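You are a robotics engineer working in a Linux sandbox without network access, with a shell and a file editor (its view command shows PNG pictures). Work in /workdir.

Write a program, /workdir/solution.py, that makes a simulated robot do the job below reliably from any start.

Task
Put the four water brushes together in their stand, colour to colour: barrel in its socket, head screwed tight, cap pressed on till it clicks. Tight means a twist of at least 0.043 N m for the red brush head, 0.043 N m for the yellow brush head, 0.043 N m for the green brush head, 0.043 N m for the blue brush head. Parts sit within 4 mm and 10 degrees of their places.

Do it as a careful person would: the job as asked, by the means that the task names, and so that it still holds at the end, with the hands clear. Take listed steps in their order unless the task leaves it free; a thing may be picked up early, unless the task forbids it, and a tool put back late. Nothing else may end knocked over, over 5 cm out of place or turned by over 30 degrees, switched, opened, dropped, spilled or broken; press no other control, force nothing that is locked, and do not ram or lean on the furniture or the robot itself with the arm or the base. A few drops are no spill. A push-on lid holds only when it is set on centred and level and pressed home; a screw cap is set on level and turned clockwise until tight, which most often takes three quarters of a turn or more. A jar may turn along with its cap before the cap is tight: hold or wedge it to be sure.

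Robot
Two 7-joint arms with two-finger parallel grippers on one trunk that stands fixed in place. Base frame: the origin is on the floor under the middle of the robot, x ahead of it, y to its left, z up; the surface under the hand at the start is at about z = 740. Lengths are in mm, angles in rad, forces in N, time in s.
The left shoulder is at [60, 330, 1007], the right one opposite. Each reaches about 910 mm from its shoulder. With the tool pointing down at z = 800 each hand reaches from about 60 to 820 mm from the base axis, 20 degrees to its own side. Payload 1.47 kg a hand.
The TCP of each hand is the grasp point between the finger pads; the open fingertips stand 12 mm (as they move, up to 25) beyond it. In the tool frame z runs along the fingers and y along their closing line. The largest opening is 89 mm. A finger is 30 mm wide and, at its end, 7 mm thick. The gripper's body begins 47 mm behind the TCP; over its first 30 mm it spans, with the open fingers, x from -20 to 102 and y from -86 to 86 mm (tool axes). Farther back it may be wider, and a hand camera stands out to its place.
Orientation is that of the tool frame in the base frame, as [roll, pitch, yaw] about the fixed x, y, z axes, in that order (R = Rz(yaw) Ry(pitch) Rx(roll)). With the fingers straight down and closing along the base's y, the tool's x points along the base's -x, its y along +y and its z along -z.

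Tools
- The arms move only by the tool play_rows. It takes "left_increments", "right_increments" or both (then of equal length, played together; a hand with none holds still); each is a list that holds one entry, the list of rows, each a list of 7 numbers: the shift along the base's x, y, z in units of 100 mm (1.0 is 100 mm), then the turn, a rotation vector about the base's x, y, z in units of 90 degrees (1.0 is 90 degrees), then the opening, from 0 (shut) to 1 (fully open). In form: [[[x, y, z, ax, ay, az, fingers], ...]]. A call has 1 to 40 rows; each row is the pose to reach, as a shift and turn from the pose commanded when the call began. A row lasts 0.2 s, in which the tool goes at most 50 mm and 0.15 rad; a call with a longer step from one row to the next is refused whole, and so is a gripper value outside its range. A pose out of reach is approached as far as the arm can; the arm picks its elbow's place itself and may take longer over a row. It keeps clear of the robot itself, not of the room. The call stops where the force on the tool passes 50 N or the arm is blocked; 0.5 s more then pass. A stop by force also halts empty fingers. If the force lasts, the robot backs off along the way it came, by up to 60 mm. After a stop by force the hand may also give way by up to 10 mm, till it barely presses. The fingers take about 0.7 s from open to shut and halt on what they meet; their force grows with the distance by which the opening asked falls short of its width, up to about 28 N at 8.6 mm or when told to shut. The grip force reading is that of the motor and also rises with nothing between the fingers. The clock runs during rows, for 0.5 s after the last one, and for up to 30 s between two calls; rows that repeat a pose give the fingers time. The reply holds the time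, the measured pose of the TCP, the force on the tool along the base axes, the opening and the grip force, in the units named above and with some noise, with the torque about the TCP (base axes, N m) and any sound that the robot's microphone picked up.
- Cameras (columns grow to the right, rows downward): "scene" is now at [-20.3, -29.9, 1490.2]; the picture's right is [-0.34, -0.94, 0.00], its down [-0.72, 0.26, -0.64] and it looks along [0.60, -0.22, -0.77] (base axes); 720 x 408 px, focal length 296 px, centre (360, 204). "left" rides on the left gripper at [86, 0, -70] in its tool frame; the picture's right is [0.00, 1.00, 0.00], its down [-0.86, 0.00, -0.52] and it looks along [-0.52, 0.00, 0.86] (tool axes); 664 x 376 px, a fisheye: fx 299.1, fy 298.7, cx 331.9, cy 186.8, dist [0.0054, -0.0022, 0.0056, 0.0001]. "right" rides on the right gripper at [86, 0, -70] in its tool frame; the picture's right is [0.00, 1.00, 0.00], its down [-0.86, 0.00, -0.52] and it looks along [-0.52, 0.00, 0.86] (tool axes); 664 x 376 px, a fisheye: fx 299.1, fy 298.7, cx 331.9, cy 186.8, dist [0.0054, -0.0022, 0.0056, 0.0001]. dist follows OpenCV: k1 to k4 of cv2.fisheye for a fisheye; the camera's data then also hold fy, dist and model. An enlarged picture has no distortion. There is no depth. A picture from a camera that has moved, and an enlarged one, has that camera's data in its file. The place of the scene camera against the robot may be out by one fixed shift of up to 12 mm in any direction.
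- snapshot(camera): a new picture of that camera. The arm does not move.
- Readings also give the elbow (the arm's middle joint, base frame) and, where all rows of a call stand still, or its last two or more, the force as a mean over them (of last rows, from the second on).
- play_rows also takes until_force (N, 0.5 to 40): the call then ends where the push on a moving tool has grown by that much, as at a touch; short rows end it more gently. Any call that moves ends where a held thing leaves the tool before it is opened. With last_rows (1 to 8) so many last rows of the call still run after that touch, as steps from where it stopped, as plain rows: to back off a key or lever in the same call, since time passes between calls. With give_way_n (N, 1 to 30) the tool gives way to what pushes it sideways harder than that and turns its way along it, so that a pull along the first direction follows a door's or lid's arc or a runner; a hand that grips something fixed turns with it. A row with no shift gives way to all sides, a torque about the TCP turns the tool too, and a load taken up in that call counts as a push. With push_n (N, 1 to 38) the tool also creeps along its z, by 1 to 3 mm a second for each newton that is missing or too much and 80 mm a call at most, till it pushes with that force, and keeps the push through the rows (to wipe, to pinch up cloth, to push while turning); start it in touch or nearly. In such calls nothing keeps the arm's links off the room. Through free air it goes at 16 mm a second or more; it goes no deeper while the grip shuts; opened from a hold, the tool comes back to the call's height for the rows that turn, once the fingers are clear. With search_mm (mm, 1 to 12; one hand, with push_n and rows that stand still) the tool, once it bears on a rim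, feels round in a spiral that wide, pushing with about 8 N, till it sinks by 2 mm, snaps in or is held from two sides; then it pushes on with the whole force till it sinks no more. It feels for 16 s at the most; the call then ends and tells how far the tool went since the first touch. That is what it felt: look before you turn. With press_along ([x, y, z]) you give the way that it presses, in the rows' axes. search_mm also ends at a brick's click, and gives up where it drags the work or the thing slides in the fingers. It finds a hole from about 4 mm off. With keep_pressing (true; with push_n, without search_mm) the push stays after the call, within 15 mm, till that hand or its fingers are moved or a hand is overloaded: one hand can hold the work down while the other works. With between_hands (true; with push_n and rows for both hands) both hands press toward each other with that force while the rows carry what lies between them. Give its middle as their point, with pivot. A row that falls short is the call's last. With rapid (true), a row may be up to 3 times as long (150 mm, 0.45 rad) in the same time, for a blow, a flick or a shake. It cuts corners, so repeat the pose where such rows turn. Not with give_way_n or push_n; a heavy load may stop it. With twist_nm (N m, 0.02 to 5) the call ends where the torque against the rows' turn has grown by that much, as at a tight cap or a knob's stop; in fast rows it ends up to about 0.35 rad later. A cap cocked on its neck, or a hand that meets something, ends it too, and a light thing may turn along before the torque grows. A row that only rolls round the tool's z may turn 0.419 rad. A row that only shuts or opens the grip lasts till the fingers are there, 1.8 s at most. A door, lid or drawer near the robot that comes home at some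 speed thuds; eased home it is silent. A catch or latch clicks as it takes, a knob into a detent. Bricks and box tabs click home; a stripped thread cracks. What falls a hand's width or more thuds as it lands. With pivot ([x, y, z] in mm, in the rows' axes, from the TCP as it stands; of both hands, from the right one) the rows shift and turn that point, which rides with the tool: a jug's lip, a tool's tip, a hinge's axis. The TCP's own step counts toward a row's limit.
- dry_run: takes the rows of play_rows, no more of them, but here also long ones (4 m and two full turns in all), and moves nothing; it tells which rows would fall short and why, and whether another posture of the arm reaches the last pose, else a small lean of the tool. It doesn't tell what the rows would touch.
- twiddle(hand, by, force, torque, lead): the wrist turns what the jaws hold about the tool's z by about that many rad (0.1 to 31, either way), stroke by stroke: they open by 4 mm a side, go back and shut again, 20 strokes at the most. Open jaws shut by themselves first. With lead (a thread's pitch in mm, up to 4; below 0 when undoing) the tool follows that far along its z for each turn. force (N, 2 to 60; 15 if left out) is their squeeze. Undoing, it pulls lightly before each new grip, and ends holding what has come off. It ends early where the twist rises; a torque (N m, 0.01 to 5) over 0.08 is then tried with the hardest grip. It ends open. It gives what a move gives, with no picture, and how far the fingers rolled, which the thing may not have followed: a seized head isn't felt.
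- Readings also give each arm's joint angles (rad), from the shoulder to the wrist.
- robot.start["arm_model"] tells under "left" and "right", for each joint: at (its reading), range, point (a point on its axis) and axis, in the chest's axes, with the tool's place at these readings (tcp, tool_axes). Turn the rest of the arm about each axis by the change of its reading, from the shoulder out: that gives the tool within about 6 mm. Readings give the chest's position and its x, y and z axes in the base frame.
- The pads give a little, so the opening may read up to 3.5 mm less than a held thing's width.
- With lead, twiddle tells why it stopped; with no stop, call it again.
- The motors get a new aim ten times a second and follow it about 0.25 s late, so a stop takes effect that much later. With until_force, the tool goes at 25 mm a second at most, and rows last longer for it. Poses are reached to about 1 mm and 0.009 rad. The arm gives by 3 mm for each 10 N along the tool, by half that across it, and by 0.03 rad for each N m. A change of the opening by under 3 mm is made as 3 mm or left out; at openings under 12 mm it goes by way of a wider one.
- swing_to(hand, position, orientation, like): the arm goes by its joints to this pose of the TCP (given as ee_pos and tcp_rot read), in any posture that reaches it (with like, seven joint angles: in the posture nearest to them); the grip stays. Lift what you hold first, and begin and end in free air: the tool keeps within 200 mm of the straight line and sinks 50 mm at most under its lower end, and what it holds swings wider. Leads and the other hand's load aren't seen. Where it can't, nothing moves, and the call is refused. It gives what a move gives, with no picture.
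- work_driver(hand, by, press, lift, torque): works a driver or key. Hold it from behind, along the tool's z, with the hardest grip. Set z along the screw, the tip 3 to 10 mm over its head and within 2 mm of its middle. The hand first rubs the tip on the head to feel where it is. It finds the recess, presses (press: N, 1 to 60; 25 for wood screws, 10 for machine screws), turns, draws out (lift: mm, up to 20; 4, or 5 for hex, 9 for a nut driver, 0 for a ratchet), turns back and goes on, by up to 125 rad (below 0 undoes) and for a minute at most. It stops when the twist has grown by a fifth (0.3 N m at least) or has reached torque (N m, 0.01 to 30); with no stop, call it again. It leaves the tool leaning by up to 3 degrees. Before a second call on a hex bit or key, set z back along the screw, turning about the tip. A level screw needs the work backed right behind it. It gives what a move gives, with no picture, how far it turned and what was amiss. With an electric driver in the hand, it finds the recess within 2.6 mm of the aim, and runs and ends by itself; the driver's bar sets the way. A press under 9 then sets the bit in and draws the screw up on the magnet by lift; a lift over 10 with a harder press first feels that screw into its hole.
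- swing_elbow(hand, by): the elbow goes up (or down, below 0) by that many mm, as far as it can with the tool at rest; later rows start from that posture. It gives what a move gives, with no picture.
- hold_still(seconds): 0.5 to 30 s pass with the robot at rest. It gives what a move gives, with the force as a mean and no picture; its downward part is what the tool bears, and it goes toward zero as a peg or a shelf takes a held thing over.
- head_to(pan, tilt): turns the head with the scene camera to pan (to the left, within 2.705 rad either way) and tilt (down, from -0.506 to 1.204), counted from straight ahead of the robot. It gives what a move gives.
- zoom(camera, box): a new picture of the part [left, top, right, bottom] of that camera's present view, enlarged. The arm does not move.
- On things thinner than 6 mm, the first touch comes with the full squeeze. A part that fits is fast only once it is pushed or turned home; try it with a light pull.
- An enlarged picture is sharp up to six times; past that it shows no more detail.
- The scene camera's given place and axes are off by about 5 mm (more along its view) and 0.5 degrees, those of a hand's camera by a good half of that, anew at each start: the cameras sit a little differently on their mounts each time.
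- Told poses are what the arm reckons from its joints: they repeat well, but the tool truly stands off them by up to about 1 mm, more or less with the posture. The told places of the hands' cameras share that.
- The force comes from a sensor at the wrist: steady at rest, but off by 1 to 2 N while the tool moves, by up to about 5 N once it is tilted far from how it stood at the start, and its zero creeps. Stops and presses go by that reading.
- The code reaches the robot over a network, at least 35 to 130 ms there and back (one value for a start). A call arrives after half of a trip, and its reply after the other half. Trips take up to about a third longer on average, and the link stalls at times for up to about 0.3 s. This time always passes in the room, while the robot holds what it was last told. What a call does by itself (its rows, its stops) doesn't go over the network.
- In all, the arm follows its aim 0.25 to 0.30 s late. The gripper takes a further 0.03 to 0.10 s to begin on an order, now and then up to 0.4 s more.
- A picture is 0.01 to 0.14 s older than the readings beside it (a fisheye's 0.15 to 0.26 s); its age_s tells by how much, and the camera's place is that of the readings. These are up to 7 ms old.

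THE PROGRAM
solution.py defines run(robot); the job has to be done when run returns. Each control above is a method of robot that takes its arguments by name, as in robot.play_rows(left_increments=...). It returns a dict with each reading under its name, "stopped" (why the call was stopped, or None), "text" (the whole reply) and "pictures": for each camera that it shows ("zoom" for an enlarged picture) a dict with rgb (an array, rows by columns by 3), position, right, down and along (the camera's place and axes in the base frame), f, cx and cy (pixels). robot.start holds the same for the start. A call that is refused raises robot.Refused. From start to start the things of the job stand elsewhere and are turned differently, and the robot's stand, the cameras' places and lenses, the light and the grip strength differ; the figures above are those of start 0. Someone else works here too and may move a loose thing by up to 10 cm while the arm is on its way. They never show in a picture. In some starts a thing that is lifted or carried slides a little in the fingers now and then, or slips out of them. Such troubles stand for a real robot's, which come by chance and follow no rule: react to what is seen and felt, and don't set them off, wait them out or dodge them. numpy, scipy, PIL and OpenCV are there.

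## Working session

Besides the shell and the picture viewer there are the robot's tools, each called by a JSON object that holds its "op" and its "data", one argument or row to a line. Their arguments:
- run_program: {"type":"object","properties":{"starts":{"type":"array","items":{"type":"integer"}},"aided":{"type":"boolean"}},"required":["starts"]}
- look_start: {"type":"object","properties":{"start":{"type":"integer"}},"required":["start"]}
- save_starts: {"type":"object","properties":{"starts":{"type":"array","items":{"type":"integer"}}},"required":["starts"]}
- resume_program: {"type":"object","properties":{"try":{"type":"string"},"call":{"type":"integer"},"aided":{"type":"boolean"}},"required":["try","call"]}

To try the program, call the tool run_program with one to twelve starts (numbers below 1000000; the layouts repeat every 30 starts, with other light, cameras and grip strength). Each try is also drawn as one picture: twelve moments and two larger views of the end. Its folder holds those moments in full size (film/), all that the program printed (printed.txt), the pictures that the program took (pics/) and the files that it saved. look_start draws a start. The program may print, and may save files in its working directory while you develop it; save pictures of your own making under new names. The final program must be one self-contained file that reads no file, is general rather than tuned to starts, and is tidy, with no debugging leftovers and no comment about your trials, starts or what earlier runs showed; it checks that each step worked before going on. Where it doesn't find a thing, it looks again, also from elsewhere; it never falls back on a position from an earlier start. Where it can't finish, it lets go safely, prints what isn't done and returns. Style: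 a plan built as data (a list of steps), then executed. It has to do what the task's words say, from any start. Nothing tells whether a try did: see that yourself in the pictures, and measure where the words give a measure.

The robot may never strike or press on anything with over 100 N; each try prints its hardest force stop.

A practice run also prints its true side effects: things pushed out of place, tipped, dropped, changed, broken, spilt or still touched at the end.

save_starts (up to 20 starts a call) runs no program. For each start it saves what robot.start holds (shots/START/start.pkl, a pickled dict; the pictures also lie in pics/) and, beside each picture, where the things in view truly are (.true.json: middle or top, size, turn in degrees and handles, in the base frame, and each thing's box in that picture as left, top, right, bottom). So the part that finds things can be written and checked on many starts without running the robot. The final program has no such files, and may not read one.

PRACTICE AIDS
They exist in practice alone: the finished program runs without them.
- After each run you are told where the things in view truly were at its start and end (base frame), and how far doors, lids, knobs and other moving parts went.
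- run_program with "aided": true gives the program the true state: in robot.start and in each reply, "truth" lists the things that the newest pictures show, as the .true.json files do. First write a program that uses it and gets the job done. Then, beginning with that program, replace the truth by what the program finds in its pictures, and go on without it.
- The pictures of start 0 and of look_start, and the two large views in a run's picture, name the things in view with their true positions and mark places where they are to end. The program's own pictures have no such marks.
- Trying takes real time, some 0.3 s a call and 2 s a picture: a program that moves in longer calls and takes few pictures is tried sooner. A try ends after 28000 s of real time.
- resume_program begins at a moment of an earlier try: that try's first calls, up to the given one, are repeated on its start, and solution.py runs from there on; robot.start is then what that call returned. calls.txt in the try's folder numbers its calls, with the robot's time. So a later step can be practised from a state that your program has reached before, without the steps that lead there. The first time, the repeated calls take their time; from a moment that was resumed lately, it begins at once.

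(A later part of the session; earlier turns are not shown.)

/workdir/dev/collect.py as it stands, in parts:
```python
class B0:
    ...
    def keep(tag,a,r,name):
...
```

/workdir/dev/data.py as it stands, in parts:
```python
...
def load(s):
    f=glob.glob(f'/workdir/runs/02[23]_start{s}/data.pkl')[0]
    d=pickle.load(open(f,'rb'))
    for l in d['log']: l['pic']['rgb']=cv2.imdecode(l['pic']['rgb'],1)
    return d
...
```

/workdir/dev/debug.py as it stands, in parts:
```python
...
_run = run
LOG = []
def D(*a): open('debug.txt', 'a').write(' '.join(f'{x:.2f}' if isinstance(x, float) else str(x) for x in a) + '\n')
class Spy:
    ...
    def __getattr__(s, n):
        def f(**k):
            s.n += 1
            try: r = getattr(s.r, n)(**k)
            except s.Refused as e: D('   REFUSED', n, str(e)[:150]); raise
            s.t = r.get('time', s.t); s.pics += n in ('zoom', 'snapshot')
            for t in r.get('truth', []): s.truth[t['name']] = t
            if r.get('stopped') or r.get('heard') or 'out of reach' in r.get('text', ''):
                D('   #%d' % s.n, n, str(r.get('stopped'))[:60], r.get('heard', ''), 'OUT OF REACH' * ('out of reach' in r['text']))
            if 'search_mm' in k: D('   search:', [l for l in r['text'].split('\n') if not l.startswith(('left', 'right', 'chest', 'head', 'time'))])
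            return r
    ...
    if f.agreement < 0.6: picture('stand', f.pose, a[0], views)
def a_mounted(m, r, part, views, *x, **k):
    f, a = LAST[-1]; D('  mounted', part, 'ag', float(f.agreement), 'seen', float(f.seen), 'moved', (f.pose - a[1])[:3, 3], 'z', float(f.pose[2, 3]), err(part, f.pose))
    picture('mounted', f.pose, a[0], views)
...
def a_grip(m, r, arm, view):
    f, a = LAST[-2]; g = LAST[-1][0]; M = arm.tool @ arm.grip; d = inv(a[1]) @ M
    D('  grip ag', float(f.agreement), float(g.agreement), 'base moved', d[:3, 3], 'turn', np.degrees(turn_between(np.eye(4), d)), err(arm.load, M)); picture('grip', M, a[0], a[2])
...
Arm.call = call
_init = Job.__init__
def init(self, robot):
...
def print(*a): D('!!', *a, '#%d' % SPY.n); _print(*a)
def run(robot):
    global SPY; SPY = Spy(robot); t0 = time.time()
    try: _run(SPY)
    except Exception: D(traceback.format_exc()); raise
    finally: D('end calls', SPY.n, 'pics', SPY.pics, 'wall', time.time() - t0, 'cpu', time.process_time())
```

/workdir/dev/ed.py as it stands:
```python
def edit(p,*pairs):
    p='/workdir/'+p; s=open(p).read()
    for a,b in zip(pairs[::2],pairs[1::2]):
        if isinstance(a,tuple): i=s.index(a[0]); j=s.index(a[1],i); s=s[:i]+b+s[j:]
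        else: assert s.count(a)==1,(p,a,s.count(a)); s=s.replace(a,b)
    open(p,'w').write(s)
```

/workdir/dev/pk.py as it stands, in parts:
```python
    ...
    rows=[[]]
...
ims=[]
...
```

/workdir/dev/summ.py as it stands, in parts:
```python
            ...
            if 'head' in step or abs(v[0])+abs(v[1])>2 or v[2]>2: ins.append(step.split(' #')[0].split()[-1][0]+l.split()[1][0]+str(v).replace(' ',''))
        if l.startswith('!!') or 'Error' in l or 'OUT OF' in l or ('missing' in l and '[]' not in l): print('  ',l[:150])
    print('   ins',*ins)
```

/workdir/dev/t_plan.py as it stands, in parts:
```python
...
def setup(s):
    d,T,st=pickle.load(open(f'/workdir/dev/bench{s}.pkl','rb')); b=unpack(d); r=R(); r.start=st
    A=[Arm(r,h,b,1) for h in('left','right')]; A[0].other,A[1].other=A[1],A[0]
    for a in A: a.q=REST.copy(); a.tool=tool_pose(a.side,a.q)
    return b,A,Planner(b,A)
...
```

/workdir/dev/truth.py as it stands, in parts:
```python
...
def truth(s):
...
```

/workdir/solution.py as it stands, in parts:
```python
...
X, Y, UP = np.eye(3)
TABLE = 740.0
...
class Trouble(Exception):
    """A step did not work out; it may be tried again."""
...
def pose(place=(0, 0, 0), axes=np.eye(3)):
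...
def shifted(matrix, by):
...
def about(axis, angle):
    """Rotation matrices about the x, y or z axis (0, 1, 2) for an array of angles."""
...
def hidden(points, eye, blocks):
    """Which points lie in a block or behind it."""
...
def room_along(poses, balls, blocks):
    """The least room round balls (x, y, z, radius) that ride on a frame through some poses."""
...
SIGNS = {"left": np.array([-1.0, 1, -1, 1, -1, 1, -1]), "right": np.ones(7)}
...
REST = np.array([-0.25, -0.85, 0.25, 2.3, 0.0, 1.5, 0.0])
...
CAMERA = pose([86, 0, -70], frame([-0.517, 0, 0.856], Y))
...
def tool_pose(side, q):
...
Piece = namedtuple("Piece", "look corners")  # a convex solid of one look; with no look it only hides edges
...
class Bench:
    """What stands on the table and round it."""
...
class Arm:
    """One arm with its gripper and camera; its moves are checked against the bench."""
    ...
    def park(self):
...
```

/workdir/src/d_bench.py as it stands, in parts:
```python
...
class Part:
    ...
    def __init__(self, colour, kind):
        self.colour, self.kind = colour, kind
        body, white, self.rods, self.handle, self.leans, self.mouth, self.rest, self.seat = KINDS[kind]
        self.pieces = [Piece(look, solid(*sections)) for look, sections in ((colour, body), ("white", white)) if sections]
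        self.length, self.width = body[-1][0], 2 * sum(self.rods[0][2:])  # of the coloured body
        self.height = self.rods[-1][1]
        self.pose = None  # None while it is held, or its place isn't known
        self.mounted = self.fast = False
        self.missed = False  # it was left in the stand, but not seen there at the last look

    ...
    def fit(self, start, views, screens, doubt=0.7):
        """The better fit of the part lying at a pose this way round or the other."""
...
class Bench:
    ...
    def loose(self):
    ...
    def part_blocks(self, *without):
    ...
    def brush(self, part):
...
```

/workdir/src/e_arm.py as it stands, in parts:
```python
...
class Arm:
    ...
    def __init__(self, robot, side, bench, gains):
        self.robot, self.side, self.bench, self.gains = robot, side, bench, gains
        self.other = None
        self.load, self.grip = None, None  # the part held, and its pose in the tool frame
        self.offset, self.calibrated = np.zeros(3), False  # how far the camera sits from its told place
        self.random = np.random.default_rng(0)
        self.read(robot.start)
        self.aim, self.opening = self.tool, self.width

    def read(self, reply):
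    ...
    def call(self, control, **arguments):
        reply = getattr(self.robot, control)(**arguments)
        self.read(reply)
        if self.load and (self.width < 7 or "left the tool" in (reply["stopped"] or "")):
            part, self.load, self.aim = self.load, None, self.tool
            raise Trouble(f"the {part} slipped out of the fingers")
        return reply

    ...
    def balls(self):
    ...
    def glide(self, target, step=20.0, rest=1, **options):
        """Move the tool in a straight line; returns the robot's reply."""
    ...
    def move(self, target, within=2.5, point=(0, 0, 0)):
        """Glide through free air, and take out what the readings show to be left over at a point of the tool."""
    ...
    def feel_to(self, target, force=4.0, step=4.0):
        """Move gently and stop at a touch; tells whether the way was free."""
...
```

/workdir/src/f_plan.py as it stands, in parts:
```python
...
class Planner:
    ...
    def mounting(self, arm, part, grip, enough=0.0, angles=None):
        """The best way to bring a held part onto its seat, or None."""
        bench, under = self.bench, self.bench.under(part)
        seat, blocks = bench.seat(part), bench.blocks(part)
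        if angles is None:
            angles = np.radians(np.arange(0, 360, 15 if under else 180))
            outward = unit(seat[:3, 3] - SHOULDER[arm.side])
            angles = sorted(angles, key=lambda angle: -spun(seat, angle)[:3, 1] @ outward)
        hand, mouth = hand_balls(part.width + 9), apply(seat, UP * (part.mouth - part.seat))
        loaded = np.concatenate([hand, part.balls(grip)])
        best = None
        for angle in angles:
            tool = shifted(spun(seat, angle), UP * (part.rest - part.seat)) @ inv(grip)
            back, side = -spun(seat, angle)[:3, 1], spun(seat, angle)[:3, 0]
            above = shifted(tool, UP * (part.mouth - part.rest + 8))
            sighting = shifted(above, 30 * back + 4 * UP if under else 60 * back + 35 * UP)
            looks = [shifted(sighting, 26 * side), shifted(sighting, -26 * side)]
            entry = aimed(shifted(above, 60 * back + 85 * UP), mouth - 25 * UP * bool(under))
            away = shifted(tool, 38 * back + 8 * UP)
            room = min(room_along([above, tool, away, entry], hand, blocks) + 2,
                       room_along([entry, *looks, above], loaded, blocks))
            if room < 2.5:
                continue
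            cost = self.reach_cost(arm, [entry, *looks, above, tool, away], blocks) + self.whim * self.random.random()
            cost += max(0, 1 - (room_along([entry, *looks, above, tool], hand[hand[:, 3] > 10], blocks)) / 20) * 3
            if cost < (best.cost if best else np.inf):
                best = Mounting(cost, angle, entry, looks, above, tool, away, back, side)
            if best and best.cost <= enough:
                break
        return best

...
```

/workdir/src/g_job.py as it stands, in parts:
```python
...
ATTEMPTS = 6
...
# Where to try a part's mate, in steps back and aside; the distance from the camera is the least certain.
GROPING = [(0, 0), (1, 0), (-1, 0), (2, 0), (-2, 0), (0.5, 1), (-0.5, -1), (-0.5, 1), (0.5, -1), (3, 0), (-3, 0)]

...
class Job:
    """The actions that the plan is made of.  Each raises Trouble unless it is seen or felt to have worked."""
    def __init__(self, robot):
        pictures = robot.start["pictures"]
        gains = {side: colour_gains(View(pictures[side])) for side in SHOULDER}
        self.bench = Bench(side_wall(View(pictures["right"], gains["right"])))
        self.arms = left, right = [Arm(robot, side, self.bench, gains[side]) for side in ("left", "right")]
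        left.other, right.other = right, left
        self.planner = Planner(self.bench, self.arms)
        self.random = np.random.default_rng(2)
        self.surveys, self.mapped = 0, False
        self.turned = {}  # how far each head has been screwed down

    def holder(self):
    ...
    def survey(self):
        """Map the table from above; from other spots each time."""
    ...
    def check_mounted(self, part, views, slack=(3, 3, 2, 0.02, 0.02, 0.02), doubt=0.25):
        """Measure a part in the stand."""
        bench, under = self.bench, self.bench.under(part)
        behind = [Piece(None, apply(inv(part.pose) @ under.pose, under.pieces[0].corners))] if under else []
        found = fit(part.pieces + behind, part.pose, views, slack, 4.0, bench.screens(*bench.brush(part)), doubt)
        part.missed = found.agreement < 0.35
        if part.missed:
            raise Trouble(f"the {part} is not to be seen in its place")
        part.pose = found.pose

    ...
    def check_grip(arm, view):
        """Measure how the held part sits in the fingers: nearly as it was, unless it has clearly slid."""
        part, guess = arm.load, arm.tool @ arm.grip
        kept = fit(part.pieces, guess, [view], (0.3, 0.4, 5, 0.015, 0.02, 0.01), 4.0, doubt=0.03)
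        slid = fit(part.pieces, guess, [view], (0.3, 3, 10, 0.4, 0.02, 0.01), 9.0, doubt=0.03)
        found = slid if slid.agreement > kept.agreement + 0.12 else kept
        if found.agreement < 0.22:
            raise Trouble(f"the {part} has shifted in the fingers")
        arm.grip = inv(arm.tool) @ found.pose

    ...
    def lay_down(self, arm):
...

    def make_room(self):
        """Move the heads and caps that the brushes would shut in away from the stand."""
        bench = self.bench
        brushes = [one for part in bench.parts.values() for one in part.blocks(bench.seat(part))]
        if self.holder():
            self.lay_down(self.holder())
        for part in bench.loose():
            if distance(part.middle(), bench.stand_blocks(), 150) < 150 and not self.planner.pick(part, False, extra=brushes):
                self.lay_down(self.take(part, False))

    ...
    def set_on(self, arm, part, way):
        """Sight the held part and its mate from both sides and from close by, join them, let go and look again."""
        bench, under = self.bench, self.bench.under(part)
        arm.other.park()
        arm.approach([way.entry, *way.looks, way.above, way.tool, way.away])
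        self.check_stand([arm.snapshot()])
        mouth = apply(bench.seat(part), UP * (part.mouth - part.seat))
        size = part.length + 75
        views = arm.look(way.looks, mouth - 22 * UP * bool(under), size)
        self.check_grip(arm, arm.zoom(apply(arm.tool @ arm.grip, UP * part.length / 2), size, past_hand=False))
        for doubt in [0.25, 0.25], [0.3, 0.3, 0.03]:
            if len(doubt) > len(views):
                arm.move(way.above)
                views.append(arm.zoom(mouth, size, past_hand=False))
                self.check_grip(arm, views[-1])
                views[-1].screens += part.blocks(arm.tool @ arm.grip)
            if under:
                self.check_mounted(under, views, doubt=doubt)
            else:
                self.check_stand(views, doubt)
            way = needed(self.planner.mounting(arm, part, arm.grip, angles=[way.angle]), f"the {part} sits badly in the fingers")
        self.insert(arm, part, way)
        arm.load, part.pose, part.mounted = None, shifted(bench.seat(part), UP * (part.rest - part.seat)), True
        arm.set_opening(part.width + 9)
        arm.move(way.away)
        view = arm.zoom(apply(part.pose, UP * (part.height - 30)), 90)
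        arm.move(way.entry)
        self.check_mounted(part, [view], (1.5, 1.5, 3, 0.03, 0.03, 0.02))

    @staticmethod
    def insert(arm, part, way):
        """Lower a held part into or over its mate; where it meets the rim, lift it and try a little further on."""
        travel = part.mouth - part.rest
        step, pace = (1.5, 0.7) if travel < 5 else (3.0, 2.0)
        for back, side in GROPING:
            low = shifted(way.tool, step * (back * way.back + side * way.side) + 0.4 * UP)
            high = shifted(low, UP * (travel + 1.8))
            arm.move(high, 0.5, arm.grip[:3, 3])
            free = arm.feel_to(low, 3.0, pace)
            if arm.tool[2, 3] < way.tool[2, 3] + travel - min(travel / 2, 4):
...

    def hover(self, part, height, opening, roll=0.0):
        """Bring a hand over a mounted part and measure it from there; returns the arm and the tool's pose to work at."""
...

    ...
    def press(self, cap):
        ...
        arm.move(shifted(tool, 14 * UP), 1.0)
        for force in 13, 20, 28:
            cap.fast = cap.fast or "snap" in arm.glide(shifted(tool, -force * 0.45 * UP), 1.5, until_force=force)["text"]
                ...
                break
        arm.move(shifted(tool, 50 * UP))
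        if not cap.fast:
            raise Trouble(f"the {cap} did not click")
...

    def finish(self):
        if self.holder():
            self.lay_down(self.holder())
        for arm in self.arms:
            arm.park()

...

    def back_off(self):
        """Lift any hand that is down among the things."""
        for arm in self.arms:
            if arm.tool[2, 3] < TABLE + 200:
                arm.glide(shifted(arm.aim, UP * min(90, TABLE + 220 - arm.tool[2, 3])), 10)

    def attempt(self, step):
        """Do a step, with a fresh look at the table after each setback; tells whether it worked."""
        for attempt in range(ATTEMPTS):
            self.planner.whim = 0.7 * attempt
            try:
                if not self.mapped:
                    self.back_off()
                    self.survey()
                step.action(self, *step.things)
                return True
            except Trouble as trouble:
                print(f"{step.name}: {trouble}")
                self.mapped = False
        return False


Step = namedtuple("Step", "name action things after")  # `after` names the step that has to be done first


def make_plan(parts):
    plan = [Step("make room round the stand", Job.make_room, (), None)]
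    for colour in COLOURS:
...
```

{"op": "resume_program", "data": {
  "try": "028_start0",
  "call": 634,
  "aided": true
}}

```text
start 0: the program ran to its end; ended at 1279 s after 17 calls; force stops 0; side effects: none; picture: runs/029_start0/film.png
truly, at the start (base frame, mm): brush stand middle [492.0, -121.0, 760.0], turned -99.0 degrees; red brush barrel middle [547.0, -413.0, 764.0], turned -90.0 degrees; yellow brush barrel middle [547.0, -310.0, 764.0], turned -90.0 degrees; green brush barrel middle [547.0, -465.0, 764.0], turned -90.0 degrees; blue brush barrel middle [547.0, -361.0, 764.0], turned -90.0 degrees; red brush head middle [625.0, -221.0, 748.0], turned -123.0 degrees; red brush cap middle [746.0, -410.0, 747.0], turned -62.0 degrees; yellow brush head middle [600.0, -109.0, 746.0], turned 69.0 degrees; yellow brush cap middle [635.0, -485.0, 748.0], turned -19.0 degrees; green brush head middle [719.0, -94.0, 754.0], turned 15.0 degrees; green brush cap middle [705.0, -178.0, 756.0], turned 131.0 degrees; blue brush head middle [417.0, -426.0, 748.0], turned 97.0 degrees; blue brush cap middle [750.0, -255.0, 748.0], turned -14.0 degrees; barrel board middle [545.0, -387.0, 748.0], turned -90.0 degrees; stamp frame middle [555.0, 223.0, 774.0], turned -90.0 degrees
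truly, at the end (base frame, mm): brush stand middle [492.0, -121.0, 760.0], turned -99.0 degrees; red brush barrel middle [511.0, -39.0, 799.0], turned -102.0 degrees; yellow brush barrel middle [503.0, -95.0, 799.0], turned -102.0 degrees; green brush barrel middle [494.0, -150.0, 799.0], turned -99.0 degrees; blue brush barrel middle [485.0, -205.0, 799.0], turned -101.0 degrees; red brush head middle [511.0, -39.0, 868.0], turned 136.0 degrees; red brush cap middle [511.0, -39.0, 881.0], turned 72.0 degrees; yellow brush head middle [503.0, -95.0, 868.0], turned 160.0 degrees; yellow brush cap middle [503.0, -94.0, 882.0], turned 167.0 degrees; green brush head middle [494.0, -150.0, 868.0], turned 8.0 degrees; green brush cap middle [494.0, -150.0, 881.0], turned 169.0 degrees; blue brush head middle [485.0, -205.0, 868.0], turned -85.0 degrees; blue brush cap middle [485.0, -205.0, 881.0], turned -34.0 degrees; barrel board middle [545.0, -388.0, 748.0], turned -90.0 degrees; peg board middle [685.0, -248.0, 749.0], turned -90.0 degrees; water brush leaflet middle [881.0, -241.0, 873.0], turned -90.0 degrees
{'stopped': None, 'right_ee_pos': [484.2, -204.9, 941.2], 'right_tcp_rot': [-3.14, 0.002, -1.395], 'right_contact_force': [0.6, 0.6, -1.5], 'right_torque': [-0.07, 0.08, -0.02], 'right_gripper_width': 0.0, 'right_gripper_force': 22.8, 'right_joint angles': [0.463, -0.065, -0.173, 2.19, -0.012, 1.012, 1.691], 'right_elbow': [93.1, -324.0, 1303.1], "right joints allow a turn about the tool's z of": [1.222, -4.712]}
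932.0 [ 484.4 -205.1  932.2] [ 0.7  0.4 -1.1] 0.0 None None
930.5 [ 484.3 -204.8  930.6] [ 0.7  0.2 -1.4] 0.0 None None
929.0 [ 484.4 -204.9  929.6] [ 0.7  0.6 -1.6] 0.0 None None
927.5 [ 484.1 -204.1  928.7] [0.5 0.3 1.1] 0.0 None None
926.0 [ 484.7 -203.9  928.7] [0.6 0.3 3.3] 0.0 None None
924.5 [ 485.9 -204.3  928.5] [0.4 0.1 4.6] 0.0 None None
923.0 [ 486.2 -204.2  928.4] [0.5 0.1 6.2] 0.0 None None
921.5 [ 485.7 -203.8  927.2] [0.8 0.3 8.1] 0.0 snap None
920.0 [ 486.1 -203.9  927.1] [0.7 0.1 9.3] 0.0 None None
918.5 [ 486.6 -204.   927.4] [ 0.7  0.1 12.2] 0.0 None None
917.0 [ 487.1 -204.   927.4] [ 0.6  0.1 14. ] 0.0 None None
915.5 [ 488.2 -203.2  927. ] [ 0.2 -0.2 17.2] 0.0 None None
914.0 [ 488.6 -203.4  927. ] [ 0.3  0.  18.8] 0.0 None None
912.5 [ 488.4 -203.2  926.9] [ 0.4 -0.1 20.1] 0.0 None None
[{'name': 'blue brush barrel', 'centre': [486.0, -205.0, 799.0], 'size': [20.0, 14.0, 103.0], 'yaw': -101.0, 'tilt': 2, 'foot_top_z': [747.0, 851.0]}, {'name': 'blue brush head', 'centre': [487.0, -204.0, 867.0], 'size': [17.0, 17.0, 49.0], 'yaw': -85.0, 'tilt': 2, 'foot_top_z': [842.0, 892.0]}, {'name': 'blue brush cap', 'centre': [488.0, -204.0, 881.0], 'size': [15.0, 15.0, 44.0], 'yaw': -34.0, 'tilt': 2, 'foot_top_z': [858.0, 903.0]}]
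[{'name': 'blue brush barrel', 'centre': [485.0, -205.0, 799.0], 'size': [20.0, 14.0, 103.0], 'yaw': -101.0, 'tilt': 0, 'foot_top_z': [748.0, 851.0]}, {'name': 'blue brush head', 'centre': [485.0, -205.0, 868.0], 'size': [17.0, 17.0, 49.0], 'yaw': -85.0, 'tilt': 0, 'foot_top_z': [843.0, 892.0]}, {'name': 'blue brush cap', 'centre': [485.0, -205.0, 881.0], 'size': [15.0, 15.0, 44.0], 'yaw': -34.0, 'tilt': 0, 'foot_top_z': [859.0, 903.0]}]
```

```bash
cd /workdir && awk '/^set on the green head/,/^screw the blue head/' runs/028_start9/debug.txt | grep -v "missing\|pick \|survey" | cut -c1-170 | awk '/stopped in row/{c++; next} {if(c)print "   stops x"c; c=0; print}' | head -70; sed -n '92,156p' runs/028_start4/debug.txt | grep -v "REFUSED\|missing\|pick " | awk '/stopped in row/{c++; next} {if(c)print "   stops x"c; c=0; print}' | cut -c1-170
```

```text
set on the green head #296 t 590.80
  loose green head ag 0.82 moved [1.  0.8 0. ] err [-0.1  2.1 -0.4] tilt 116/118
  stand ag 0.80 seen 0.92 moved [-0.5  0.  -1. ] err [-3.  -0.6]
  grip ag 0.24 0.35 base moved [0.  0.  0.4] turn [ 0. -0. -0.] err [ 1.4 -0.8  0.1] tilt 0/2
  mounted green barrel ag 0.73 seen 0.54 moved [0.9 0.4 0.2] z 745.55 err [-1.7 -0.3 -2. ] tilt 0/0
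  grip ag 0.22 0.34 base moved [-0.   0.   0.3] turn [ 0. -0.  0.] err [ 1.2 -0.9 -0. ] tilt 0/2
  mounted green barrel ag 0.70 seen 0.51 moved [ 0.5 -0.2 -0. ] z 745.55 err [-1.1 -0.5 -2. ] tilt 0/0
   stops x11
  insert right angle 345 cost 0.40 back/side/up [-4.2 -0.2  6.1] F [ 0.9 -0.1  0.5] w 16.70
!! set on the green head: the green head would not go on #376
  stand ag 0.75 seen 0.92 moved [-0.7 -2.1 -1.1] err [-2.3 -1.1]
  grip ag 0.24 0.33 base moved [-0.  0.  0.] turn [ 0. -0.  0.] err [ 2.1 -0.8 -0. ] tilt 0/2
  mounted green barrel ag 0.85 seen 0.53 moved [0.1 0.2 0. ] z 745.59 err [ 0.6 -0.9 -1.9] tilt 0/0
  grip ag 0.24 0.34 base moved [-0.   0.  -0.3] turn [0. 0. 0.] err [ 2.6 -0.6  0.5] tilt 0/2
  mounted green barrel ag 0.80 seen 0.50 moved [ 0.1  0.3 -0.3] z 745.34 err [ 0.7 -0.6 -2.2] tilt 0/0
   stops x11
  insert right angle 0 cost 1.12 back/side/up [-4.5 -0.5  6.2] F [0.3 0.  1. ] w 16.70
!! set on the green head: the green head would not go on #463
   #473 swing_to stopped (right hand): the held thing left the tool; the comm  
!! set on the green head: the green head slipped out of the fingers #473
  loose green head ag 0.47 moved [-2.9  1.1  0.1] err [-2.2  1.4  4. ] tilt 102/103
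  stand ag 0.75 seen 0.92 moved [-0.5 -1.2 -0.6] err [-1.8 -0.4]
  grip ag 0.20 0.13 base moved [0. 0. 0.] turn [0. 0. 0.] err [-3.5  1.  -1. ] tilt 0/2
!! set on the green head: the green head has shifted in the fingers #519
   REFUSED swing_to it found no way there; nothing moved
   REFUSED swing_to it found no way there; nothing moved
  stand ag 0.72 seen 0.92 moved [-0.3 -1.7 -1.4] err [-1.6 -1.3]
  grip ag 0.25 0.17 base moved [-0.   0.   0.2] turn [ 0. -0. -0.] err [-2.1 -0.4 -0.5] tilt 0/1
  mounted green barrel ag 0.66 seen 0.54 moved [-0.4  0.7  0. ] z 745.35 err [ 1.  -0.2 -2.2] tilt 0/0
  grip ag 0.22 0.14 base moved [-0.  0.  0.] turn [-0.  0.  0.] err [-2.4 -1.1 -0.5] tilt 0/1
!! set on the green head: the green head has shifted in the fingers #556
  stand ag 0.60 seen 0.56 moved [-0.8 -0.  -0.7] err [-2.7  0.3]
  grip ag 0.30 0.33 base moved [ 0.   0.  -1.3] turn [ 0. -0.  0.] err [-0.2 -1.2 -1.2] tilt 0/7
  mounted green barrel ag 0.14 seen 0.28 moved [-1.5 -0.8 -0.5] z 744.86 err [-1.3  0.5 -2.6] tilt 0/0
!! set on the green head: the green barrel is not to be seen in its place #587
set on the blue head #587 t 999.10
   REFUSED swing_to it found no way there; nothing moved
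   REFUSED swing_to it found no way there; nothing moved
   REFUSED swing_to it found no way there; nothing moved
  lay down green head #612
   stops x1
  loose blue head ag 0.88 moved [0.9 0.6 0.2] err [0.2 1.3 0.2] tilt 93/93
  stand ag 0.73 seen 0.92 moved [-0.1  0.9 -0.1] err [-1.7  1. ]
  grip ag 0.14 0.14 base moved [0. 0. 0.] turn [ 0.  0. -0.] err [-0.8  0.7  0.1] tilt 0/0
!! set on the blue head: the blue head has shifted in the fingers #644
   REFUSED swing_to it found no way there; nothing moved
  stand ag 0.72 seen 0.93 moved [0.3 0.4 0.1] err [-0.8  1. ]
  grip ag 0.14 0.17 base moved [0. 0. 0.] turn [0. 0. 0.] err [-2.4  1.2  0.4] tilt 0/1
!! set on the blue head: the blue head has shifted in the fingers #678
  stand ag 0.73 seen 0.92 moved [ 0.5  1.1 -0.3] err [-0.8  2.1]
  grip ag 0.14 0.16 base moved [ 0. -0.  0.] turn [-0. -0. -0.] err [-2.2  0.7  0.8] tilt 0/2
!! set on the blue head: the blue head has shifted in the fingers #711
   REFUSED swing_to it found no way there; nothing moved
  stand ag 0.71 seen 0.93 moved [-0.2  0.8 -0.2] err [-0.7  1.6]
  grip ag 0.06 0.30 base moved [-0.  -0.6 -4.1] turn [-2.4  0.   0. ] err [-4.6  2.1 -1.2] tilt 2/8
  mounted blue barrel ag 0.81 seen 0.60 moved [-0.3 -0.1  1.6] z 747.08 err [ 0.4  2.1 -0.4] tilt 0/0
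  grip ag 0.26 0.25 base moved [-0. -0. -0.] turn [-0.  0.  0.] err [-4.5  1.5 -1.5] tilt 0/6
  mounted blue barrel ag 0.81 seen 0.55 moved [-0.  -0.2  0.1] z 747.17 err [ 0.3  1.8 -0.3] tilt 0/0
   stops x1
  insert left angle 0 cost 2.98 back/side/up [1.4 0.2 0.3] F [3.9 4.3 2.2] w 16.00
  mounted blue head ag 0.28 seen 0.78 moved [-0.   0.6  3.2] z 850.05 err [-0.8  1.4  2.5] tilt 0/0
!! set on the blue head: the blue head is not to be seen in its place #756
screw the blue head tight #778 t 1289.80
set on the green head #297 t 591.40
  loose green head ag 0.78 moved [-1.6 -1.1  0.3] err [-0.4 -0.1 -0.4] tilt 102/103
  loose green head ag 0.77 moved [ 0.1 -0.2 -0.1] err [-0.3 -0.2 -0.1] tilt 100/103
  lay down green head #316
   stops x1
  loose green head ag 0.81 moved [-3.7  1.6  1.2] err [ 0.2 -0.   0.2] tilt 104/103
  stand ag 0.53 seen 0.60 moved [ 0.9 -0.3 -0.5] err [-0.2 -1.4]
  grip ag 0.26 0.26 base moved [-0.   0.   0.5] turn [ 0.  0. -0.] err [ 0.3  0.3 -0.4] tilt 0/2
  mounted green barrel ag 0.27 seen 0.30 moved [-1.7 -2.5 -0.5] z 746.16 err [-0.7 -3.5 -1.3] tilt 0/0
!! set on the green head: the green barrel is not to be seen in its place #347
 survey #348
  stand ag 0.53 seen 0.60 moved [-0.7 -1.1 -0.4] err [ 0.3 -1.7]
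  grip ag 0.16 0.30 base moved [0.  1.6 0.9] turn [ 5.9 -0.1 -0. ] err [ 0.5 -1.  -0.3] tilt 6/2
  mounted green barrel ag 0.24 seen 0.29 moved [-1.9 -2.2  0.1] z 746.75 err [-0.2 -3.5 -0.7] tilt 0/0
!! set on the green head: the green barrel is not to be seen in its place #376
 survey #377
  stand ag 0.53 seen 0.61 moved [ 0.3 -1.6 -0.3] err [ 1.3 -1.7]
  grip ag 0.31 0.39 base moved [0.  0.  0.1] turn [ 0. -0. -0.] err [ 0.5 -1.7 -0.1] tilt 0/4
  mounted green barrel ag 0.27 seen 0.27 moved [-2.5 -4.8 -1.5] z 745.09 err [-0.1 -6.3 -2.4] tilt 0/0
!! set on the green head: the green barrel is not to be seen in its place #404
 survey #405
  stand ag 0.67 seen 0.91 moved [-2.3  0.2 -0.7] err [-1. -0.]
  grip ag 0.37 0.34 base moved [ 0.   0.  -0.7] turn [-0. -0. -0.] err [-1.2  0.1  0.1] tilt 0/4
  mounted green barrel ag 0.70 seen 0.51 moved [-0.7 -0.6 -0.4] z 746.27 err [-1.1 -0.2 -1.2] tilt 0/0
  grip ag 0.30 0.29 base moved [ 0.   0.  -0.1] turn [-0. -0.  0.] err [-0.8  0.2  0. ] tilt 0/4
  mounted green barrel ag 0.64 seen 0.49 moved [ 0.  -0.  -0.1] z 746.20 err [-1.1 -0.2 -1.3] tilt 0/0
   stops x11
  insert right angle 345 cost 1.60 back/side/up [-4.3  0.3  5.7] F [-0.4  0.3  0.4] w 16.70
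!! set on the green head: the green head would not go on #503
```

```bash
cd /workdir && python3 dev/pk.py 028:9:519,644,678,711 028:4:376 028:0:170-176
```

```text
(no output)
```

View /workdir/pics/m1.png

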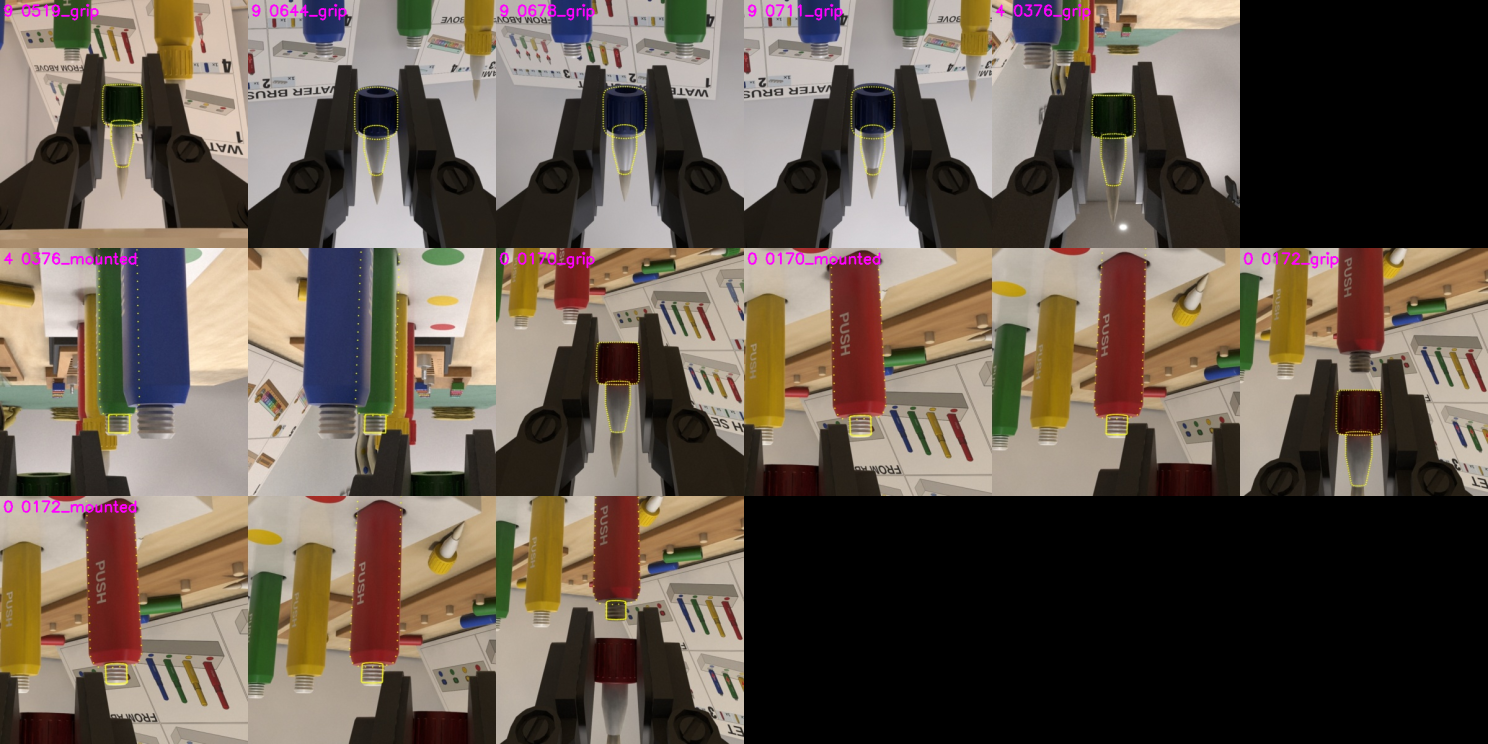

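```bash
cd /workdir && ls runs/028_start4/film; sed -n '505,560p' runs/028_start4/calls.txt | tr '\n' ';'; sed -n '164,300p' runs/028_start4/debug.txt | grep -v REFUSED | cut -c1-140 | head -40; grep REFUSED runs/028_start*/debug.txt | cut -d: -f2 | sort | uniq -c
```

```text
00_0s.png
01_54s.png
02_93s.png
03_133s.png
04_184s.png
05_264s.png
06_369s.png
07_528s.png
08_729s.png
09_861s.png
10_1007s.png
11_1171s.png
505 916.2 s swing_to;506 918.6 s swing_to;507 921.1 s swing_to;508 921.1 s snapshot;509 923.2 s play_rows;510 923.3 s zoom;511 924.7 s play_rows;512 924.8 s zoom;513 924.8 s zoom;514 927.5 s play_rows;515 930.0 s swing_to;516 932.1 s swing_to;517 934.6 s swing_to;518 937.2 s swing_to;519 940.6 s swing_to;520 940.6 s snapshot;521 943.1 s swing_to;522 943.1 s snapshot;523 944.3 s swing_to;524 944.4 s snapshot;525 947.4 s swing_to;526 947.6 s snapshot;527 948.7 s swing_to;528 950.2 s swing_to;529 952.9 s play_rows;530 954.5 s swing_to;531 954.6 s snapshot;532 956.5 s swing_to;533 958.5 s swing_to;534 958.5 s snapshot;535 960.6 s swing_to;536 962.7 s play_rows;537 964.0 s swing_to;538 964.1 s snapshot;539 966.7 s swing_to;540 966.8 s snapshot;541 969.1 s swing_to;542 969.2 s snapshot;543 972.7 s swing_to;544 972.7 s snapshot;545 975.2 s swing_to;546 977.9 s swing_to;547 978.0 s snapshot;548 979.7 s swing_to;549 979.7 s snapshot;550 981.1 s swing_to;551 981.2 s snapshot;552 983.8 s swing_to;553 983.9 s snapshot;554 985.5 s swing_to;555 987.1 s swing_to;556 987.2 s snapshot;557 988.9 s swing_to;558 990.6 s swing_to;559 990.8 s snapshot;560 992.7 s swing_to; survey #534
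  missing ['green head'] [(array([-0.7,  1.7,  4.6]), True), (array([2.1, 0. , 4.5]), True)]
!! set on the green head: no free way for the right arm #564
set on the blue head #564 t 950.20
 survey #565
  missing ['green head'] [(array([-0.7,  1.7,  4.6]), True), (array([2.1, 0. , 4.5]), True)]
!! set on the blue head: no free way for the right arm #582
 survey #582
  missing ['green head'] [(array([-0.7,  1.7,  4.6]), True), (array([2.1, 0. , 4.5]), True)]
!! set on the blue head: no free way for the right arm #599
 survey #600
  missing ['green head'] [(array([-0.7,  1.7,  4.6]), True), (array([2.1, 0. , 4.5]), True)]
!! set on the blue head: no free way for the right arm #621
 survey #621
  missing ['green head'] [(array([-0.7,  1.7,  4.6]), True), (array([2.1, 0. , 4.5]), True)]
!! set on the blue head: no free way for the right arm #636
 survey #636
  missing ['green head'] [(array([-0.7,  1.7,  4.6]), True), (array([2.1, 0. , 4.5]), True)]
!! set on the blue head: no free way for the right arm #653
 survey #653
  missing ['green head'] [(array([-0.7,  1.7,  4.6]), True), (array([2.1, 0. , 4.5]), True)]
!! set on the blue head: no free way for the right arm #670
set on the red cap #670 t 992.70
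 survey #670
  missing ['green head'] [(array([-0.7,  1.7,  4.6]), True), (array([2.1, 0. , 4.5]), True)]
  lay down green head #699
  pick red cap right (35, 0, 0, 0, 0) m4.5 cost 1.5  cpu 0.51
  loose red cap ag 0.99 moved [ 0.3  0.9 -0. ] err [ 0.3 -0.3  0.6] tilt 90/90
  pick red cap right (35, 0, 0, 0, 1) m4.5 cost 10.7  cpu 0.59
  loose red cap ag 0.97 moved [-0.6 -0.5  0. ] err [-0.3 -0.9  0.6] tilt 91/90
  pick red cap right (35, 0, 0, 0, 1) m4.5 cost 1.5  cpu 0.34
  stand ag 0.67 seen 0.79 moved [-2.1  0.8 -0.9] err [-1.3  0.5]
  grip ag 0.67 0.64 base moved [ 0.  -0.  -0.7] turn [-0. -0. -0.] err [ 0.7 -0.4 -0.7] tilt 0/1
  mounted red head ag 0.50 seen 0.70 moved [ 3.4  2.  -1.8] z 842.24 err [ 0.1 -0.1 -1.3] tilt 0/0
  grip ag 0.68 0.64 base moved [ 0.  -0.  -0.5] turn [-0. -0. -0.] err [-0.1 -0.6 -1.2] tilt 0/1
  mounted red head ag 0.51 seen 0.68 moved [ 0.1 -0.  -0.3] z 841.97 err [ 0.2 -0.1 -1.5] tilt 0/0
  insert right angle 300 cost 0.33 back/side/up [0.  0.1 0.7] F [0.  0.1 1.7] w 14.40
  mounted red cap ag 0.98 seen 0.87 moved [-0.2  0.7  0.7] z 859.21 err [ 0.1  0.6 -0.8] tilt 0/0
press the red cap home #745 t 1097.90
    140    REFUSED swing_to it found no way there; nothing moved
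```

```bash
cd /workdir && cat > dev/exp_park.py <<'EOF'

def run(robot):
    np.set_printoptions(precision=2, suppress=True, linewidth=200)
    bench = Bench(-540); bench.unseen = []
    l, r = [Arm(robot, s, bench, 1.0) for s in ('left', 'right')]
    l.other, r.other = r, l
    r.opening = 0
    print('q', r.q, r.tool[:3, 3], 'left', l.q, l.tool[:3, 3], 'rest tcp', tool_pose('right', REST)[:3, 3])
    r.load, r.grip = bench.parts['green', 'head'], pose([0, 0, 10], about(1, 0.8))
    _call = r.call
    def call(control, **k):
        try:
            rep = _call(control, **k); print('ok', r.q, r.tool[:3, 3]); return rep
        except robot.Refused as e:
            print('REF', np.array(k['like']), np.array(k['position']), e); raise
    r.call = call
    try: r.park()
    except Trouble as t: print(t)
EOF
cat src/*.py dev/exp_park.py > solution.py
```

```text
(no output)
```

{"op": "resume_program", "data": {
  "try": "028_start4",
  "call": 526,
  "aided": true
}}

```text
start 4: the program ran to its end; ended at 941 s after 1 calls; force stops 0; side effects: none; picture: runs/030_start4/film.png
truly, at the start (base frame, mm): brush stand middle [555.0, -167.0, 760.0], turned -90.0 degrees; red brush barrel middle [421.0, -479.0, 764.0], turned -121.0 degrees; yellow brush barrel middle [475.0, -390.0, 764.0], turned -121.0 degrees; green brush barrel middle [395.0, -524.0, 764.0], turned -121.0 degrees; blue brush barrel middle [448.0, -435.0, 764.0], turned -121.0 degrees; red brush head middle [483.0, -154.0, 748.0], turned 149.0 degrees; red brush cap middle [438.0, -254.0, 747.0], turned -115.0 degrees; yellow brush head middle [641.0, -404.0, 751.0], turned -78.0 degrees; yellow brush cap middle [621.0, -54.0, 748.0], turned 66.0 degrees; green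 brush head middle [678.0, -203.0, 755.0], turned 123.0 degrees; green brush cap middle [622.0, -262.0, 748.0], turned 43.0 degrees; blue brush head middle [470.0, -284.0, 748.0], turned -84.0 degrees; blue brush cap middle [753.0, -119.0, 748.0], turned 86.0 degrees; barrel board middle [434.0, -456.0, 748.0], turned -121.0 degrees; peg board middle [685.0, -297.0, 749.0], turned -90.0 degrees; stamp frame middle [555.0, 173.0, 774.0], turned -90.0 degrees
truly, at the end (base frame, mm): brush stand middle [555.0, -167.0, 760.0], turned -90.0 degrees; red brush barrel middle [561.0, -83.0, 799.0], turned -93.0 degrees; yellow brush barrel middle [561.0, -139.0, 799.0], turned -94.0 degrees; green brush barrel middle [563.0, -199.0, 790.0], turned 2.0 degrees; blue brush barrel middle [561.0, -252.0, 799.0], turned -90.0 degrees; red brush head middle [561.0, -83.0, 868.0], turned -45.0 degrees; red brush cap middle [438.0, -254.0, 747.0], turned -115.0 degrees; yellow brush head middle [561.0, -139.0, 868.0], turned -86.0 degrees; yellow brush cap middle [621.0, -54.0, 748.0], turned 66.0 degrees; green brush head middle [485.0, -131.0, 746.0], turned 39.0 degrees; green brush cap middle [622.0, -262.0, 748.0], turned 43.0 degrees; blue brush head middle [470.0, -284.0, 748.0], turned -84.0 degrees; blue brush cap middle [753.0, -119.0, 748.0], turned 86.0 degrees; peg board middle [685.0, -297.0, 749.0], turned -90.0 degrees; barrel board middle [434.0, -456.0, 748.0], turned -121.0 degrees; water brush leaflet middle [873.0, -227.0, 873.0], turned -90.0 degrees
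q [ 0.34 -0.44 -0.36  2.42  2.52 -0.74 -2.26] [ 378.7 -452.   985.4] left [-0.24 -0.84  0.24  2.3  -0.01  1.5  -1.49] [ 330.   329.4 1123.5] rest tcp [ 329.64 -330.28 1123.74]
the green head slipped out of the fingers
```

```bash
cd /workdir && sed -i 's/    r.load, r.grip = .*/    r.load, r.grip = bench.parts["green", "head"], pose([0, 0, 10], about(1, 0.8))\n    def _c(control, **k):\n        rep = getattr(robot, control)(**k); r.read(rep); return rep\n    r.call = _c/' dev/exp_park.py && cat src/*.py dev/exp_park.py > solution.py
```

```text
(no output)
```

{"op": "resume_program", "data": {
  "try": "028_start4",
  "call": 526,
  "aided": true
}}

```text
start 4: the program ran to its end; ended at 945 s after 3 calls; force stops 0; side effects: none; picture: runs/031_start4/film.png
truly, at the start (base frame, mm): brush stand middle [555.0, -167.0, 760.0], turned -90.0 degrees; red brush barrel middle [421.0, -479.0, 764.0], turned -121.0 degrees; yellow brush barrel middle [475.0, -390.0, 764.0], turned -121.0 degrees; green brush barrel middle [395.0, -524.0, 764.0], turned -121.0 degrees; blue brush barrel middle [448.0, -435.0, 764.0], turned -121.0 degrees; red brush head middle [483.0, -154.0, 748.0], turned 149.0 degrees; red brush cap middle [438.0, -254.0, 747.0], turned -115.0 degrees; yellow brush head middle [641.0, -404.0, 751.0], turned -78.0 degrees; yellow brush cap middle [621.0, -54.0, 748.0], turned 66.0 degrees; green brush head middle [678.0, -203.0, 755.0], turned 123.0 degrees; green brush cap middle [622.0, -262.0, 748.0], turned 43.0 degrees; blue brush head middle [470.0, -284.0, 748.0], turned -84.0 degrees; blue brush cap middle [753.0, -119.0, 748.0], turned 86.0 degrees; barrel board middle [434.0, -456.0, 748.0], turned -121.0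 degrees; peg board middle [685.0, -297.0, 749.0], turned -90.0 degrees; stamp frame middle [555.0, 173.0, 774.0], turned -90.0 degrees
truly, at the end (base frame, mm): brush stand middle [555.0, -167.0, 760.0], turned -90.0 degrees; red brush barrel middle [561.0, -83.0, 799.0], turned -93.0 degrees; yellow brush barrel middle [561.0, -139.0, 799.0], turned -94.0 degrees; green brush barrel middle [563.0, -199.0, 790.0], turned 2.0 degrees; blue brush barrel middle [561.0, -252.0, 799.0], turned -90.0 degrees; red brush head middle [561.0, -83.0, 868.0], turned -45.0 degrees; red brush cap middle [438.0, -254.0, 747.0], turned -115.0 degrees; yellow brush head middle [561.0, -139.0, 868.0], turned -86.0 degrees; yellow brush cap middle [621.0, -54.0, 748.0], turned 66.0 degrees; green brush head middle [485.0, -131.0, 746.0], turned 39.0 degrees; green brush cap middle [622.0, -262.0, 748.0], turned 43.0 degrees; blue brush head middle [470.0, -284.0, 748.0], turned -84.0 degrees; blue brush cap middle [753.0, -119.0, 748.0], turned 86.0 degrees; barrel board middle [434.0, -456.0, 748.0], turned -121.0 degrees; red letter peg middle [507.0, 453.0, 762.0], turned -90.0 degrees; letter rack middle [540.0, 453.0, 749.0], turned -90.0 degrees
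q [ 0.34 -0.44 -0.36  2.42  2.52 -0.74 -2.26] [ 378.7 -452.   985.4] left [-0.24 -0.84  0.24  2.3  -0.01  1.5  -1.49] [ 330.   329.4 1123.5] rest tcp [ 329.64 -330.28 1123.74]
ok [ 0.22 -0.15  0.02  2.5   1.49 -0.17 -1.97] [ 549.6 -331.5  963.1]
ok [-0.12 -0.64  0.19  2.36  0.47  0.99 -1.65] [ 449.4 -231.8 1109.8]
ok [-0.23 -0.84  0.24  2.3  -0.01  1.5  -1.49] [ 329.7 -330.3 1123.5]
```

```bash
cd /workdir && cp -r src src_ctx4 && cat > /tmp/e1.py <<'EOF'
import sys; sys.path.insert(0,'/workdir/dev')
from ed import edit
edit('src/d_bench.py',
'''        self.length, self.width = body''','''        self.coloured = self.pieces[:1] + [Piece(None, corners) for _, corners in self.pieces[1:]]  # for pale backgrounds
        self.length, self.width = body''')
edit('src/e_arm.py',
'''        self.random = np.random.default_rng(0)
''','''        self.clicks = 0
        self.random = np.random.default_rng(0)
''',
'''        self.read(reply)
        if self.load''','''        self.read(reply)
        self.clicks += "snap" in (reply.get("heard") or "")
        if self.load''')
edit('src/f_plan.py',
'''        loaded = np.concatenate([hand, part.balls(grip)])
''','''        loaded, screens = np.concatenate([hand, part.balls(grip)]), bench.part_blocks(*bench.brush(part))
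''',
'''            cost += max(0, 1 - (room_along([entry, *looks, above, tool], hand[hand[:, 3] > 10], blocks)) / 20) * 3
''','''            cost += max(0, 1 - room_along([entry, *looks, above, tool], hand[hand[:, 3] > 10], blocks) / 20) * 3
            if under:
                mate = mouth + np.array([across * side - down * UP for across in (-12, 0, 12) for down in (5, 20, 40)])
                cost += 4 * sum(hidden(mate, (view @ CAMERA)[:3, 3], screens).mean() for view in (*looks, above))
''')
edit('src/g_job.py',
'''GROPING = [(0, 0), (1, 0), (-1, 0), (2, 0), (-2, 0), (0.5, 1), (-0.5, -1), (-0.5, 1), (0.5, -1), (3, 0), (-3, 0)]''',
'''GROPING = [(0, 0), (-1, 0), (1, 0), (-2, 0), (2, 0), (0.5, 1), (-0.5, -1), (-0.5, 1), (0.5, -1), (-3, 0), (3, 0),
           (-1.7, 1), (-1.7, -1), (1.7, 1), (1.7, -1), (-4, 0), (4, 0)]''',
'''        self.turned = {}  # how far each head has been screwed down
''','',
'''        found = fit(part.pieces + behind,''','''        found = fit(part.coloured + behind,''',
'''kept = fit(part.pieces,''','''kept = fit(part.coloured,''',
'''slid = fit(part.pieces,''','''slid = fit(part.coloured,''',
'''        self.insert(arm, part, way)
''','''        clicks = arm.clicks
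        self.insert(arm, part, way)
''',
'''        arm.move(way.entry)
''','''        arm.move(way.entry)
        part.fast = part.kind == "cap" and arm.clicks > clicks
''',
('        travel = part.mouth - part.rest\n','    def hover('),
'''        travel, base = part.mouth - part.rest, arm.grip[:3, 3]
        step, pace = (1.5, 0.7) if travel < 5 else (3.0, 2.0)
        rim = shifted(way.tool, travel * UP)
        if travel < 5:  # too short a way in to be told from the pictures, so feel for the rim's height first
            beside = shifted(rim, 4.5 * way.side)
            arm.move(shifted(beside, 5 * UP), 0.8, base)
            if arm.feel_to(shifted(beside, -6 * UP), 3.0, pace):
                raise Trouble(f"there is nothing under the {part}")
            rim[2, 3] = arm.tool[2, 3]
            arm.move(shifted(beside, 5 * UP))
        for back, side in GROPING:
            high = shifted(rim, step * (back * way.back + side * way.side) + 2.2 * UP)
            low = shifted(high, -UP * (travel + (3.2 if travel < 5 else 1.8)))
            arm.move(high, 0.5, base)
            free = arm.feel_to(low, 3.0, pace)
            if arm.tool[2, 3] < rim[2, 3] - min(travel / 2, 4):
                return free or travel < 5 or arm.feel_to(low, 7.0, pace)
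            arm.move(high)
        raise Trouble(f"the {part} would not go on")

''',
('        for force in 13, 20, 28:','        arm.move(shifted(tool, 50 * UP))\n        if not cap.fast'),
'''        for force in 13, 19, 26:
            clicks = arm.clicks
            arm.feel_to(shifted(tool, -0.8 * force * UP), force, 1.5)
            arm.move(shifted(tool, 8 * UP))
            cap.fast = cap.fast or arm.clicks > clicks
            if cap.fast:
                break
''',
'''    def finish(self):
        if self.holder():
            self.lay_down(self.holder())
        for arm''','''    def finish(self):
        self.empty_hands()
        for arm''',
'''        if self.holder():
            self.lay_down(self.holder())
        for part in bench.loose():''','''        self.empty_hands()
        for part in bench.loose():''',
'''    def make_room(self):''','''    def empty_hands(self):
        if self.holder():
            self.lay_down(self.holder())

    def make_room(self):''',
('    def back_off(self):','Step = namedtuple'),
'''    def back_off(self):
        """Lift any hand that is down among the things, and lay down what it holds if there is a place for it."""
        for arm in self.arms:
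            if arm.tool[2, 3] < TABLE + 200:
                arm.glide(shifted(arm.aim, UP * min(90, TABLE + 220 - arm.tool[2, 3])), 10)
        try:
            self.empty_hands()
        except Trouble as trouble:
            print(f"while laying down: {trouble}")

    def attempt(self, step):
        """Do a step, with a fresh look at the table after each setback; tells whether it worked."""
        for attempt in range(ATTEMPTS):
            self.planner.whim = 0.7 * attempt
            try:
                if not self.mapped:
                    self.back_off()
                    self.survey()
                step.action(self, *step.things)
                return True
            except Trouble as trouble:
                print(f"{step.name}: {trouble}")
                self.mapped = False
        return False


''')
edit('dev/debug.py',
'''            except s.Refused as e: D('   REFUSED', n, str(e)[:150]); raise
''','''            except s.Refused as e:
                s.n -= 1; D('   REFUSED', n, str(e)[:150])
                if n == 'swing_to': SWINGS.append((k['hand'], 0, [a.q for a in JOB.arms], np.array(k['like']) * SIGNS[k['hand']], None, any(a.load for a in JOB.arms)))
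                raise
            if n == 'swing_to': SWINGS.append((k['hand'], 1, [a.q for a in JOB.arms], np.array(k['like']) * SIGNS[k['hand']], np.array(r[k['hand'] + '_joint angles']) * SIGNS[k['hand']], any(a.load for a in JOB.arms)))
''',
'LOG = []','SWINGS = []; CHECKS = []',
'''def a_mounted(m, r, part, views, *x, **k):
''','''def keep(tag, part, a):
    CHECKS.append(dict(tag=tag, n=SPY.n, part=(part.colour, part.kind), args=[[tuple(p) for p in a[0]], a[1], [dict(v.__dict__, rgb=cv2.imencode('.jpg', v.rgb, [1, 97])[1], screens=[tuple(b) for b in v.screens]) for v in a[2]], a[3], a[4], [tuple(b) for b in a[5]] if len(a) > 5 else []], truth=SPY.truth.get(f'{part.colour} brush {part.kind}')))
def a_mounted(m, r, part, views, *x, **k):
    keep('mounted', part, LAST[-1][1])
''',
'''    f, a = LAST[-2]; g''','''    keep('grip', arm.load, LAST[-2][1])
    f, a = LAST[-2]; g''',
'''    finally: D('end calls\'''','''    finally: pickle.dump((SWINGS, CHECKS), open('data.pkl', 'wb')); D('end calls\'''',
'''_init = Job.__init__''','''_feel = Arm.feel_to
def feel(arm, target, force=4.0, step=4.0):
    r = _feel(arm, target, force, step)
    if step < 1: D('   feel', 'free' if r else 'stop', arm.tool[:3, 3], arm.force)
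    return r
Arm.feel_to = feel
_init = Job.__init__''',
"if r.get('stopped') or r.get('heard') or","if (r.get('stopped') and 'force on the tool changed' not in r['stopped']) or r.get('heard') or")
EOF
python3 /tmp/e1.py && cat src/*.py dev/debug.py > solution.py && python3 -c "import solution" && sed -i "s/ or ('missing' in l and '\[\]' not in l)//" dev/summ.py
```

```text
(no output)
```

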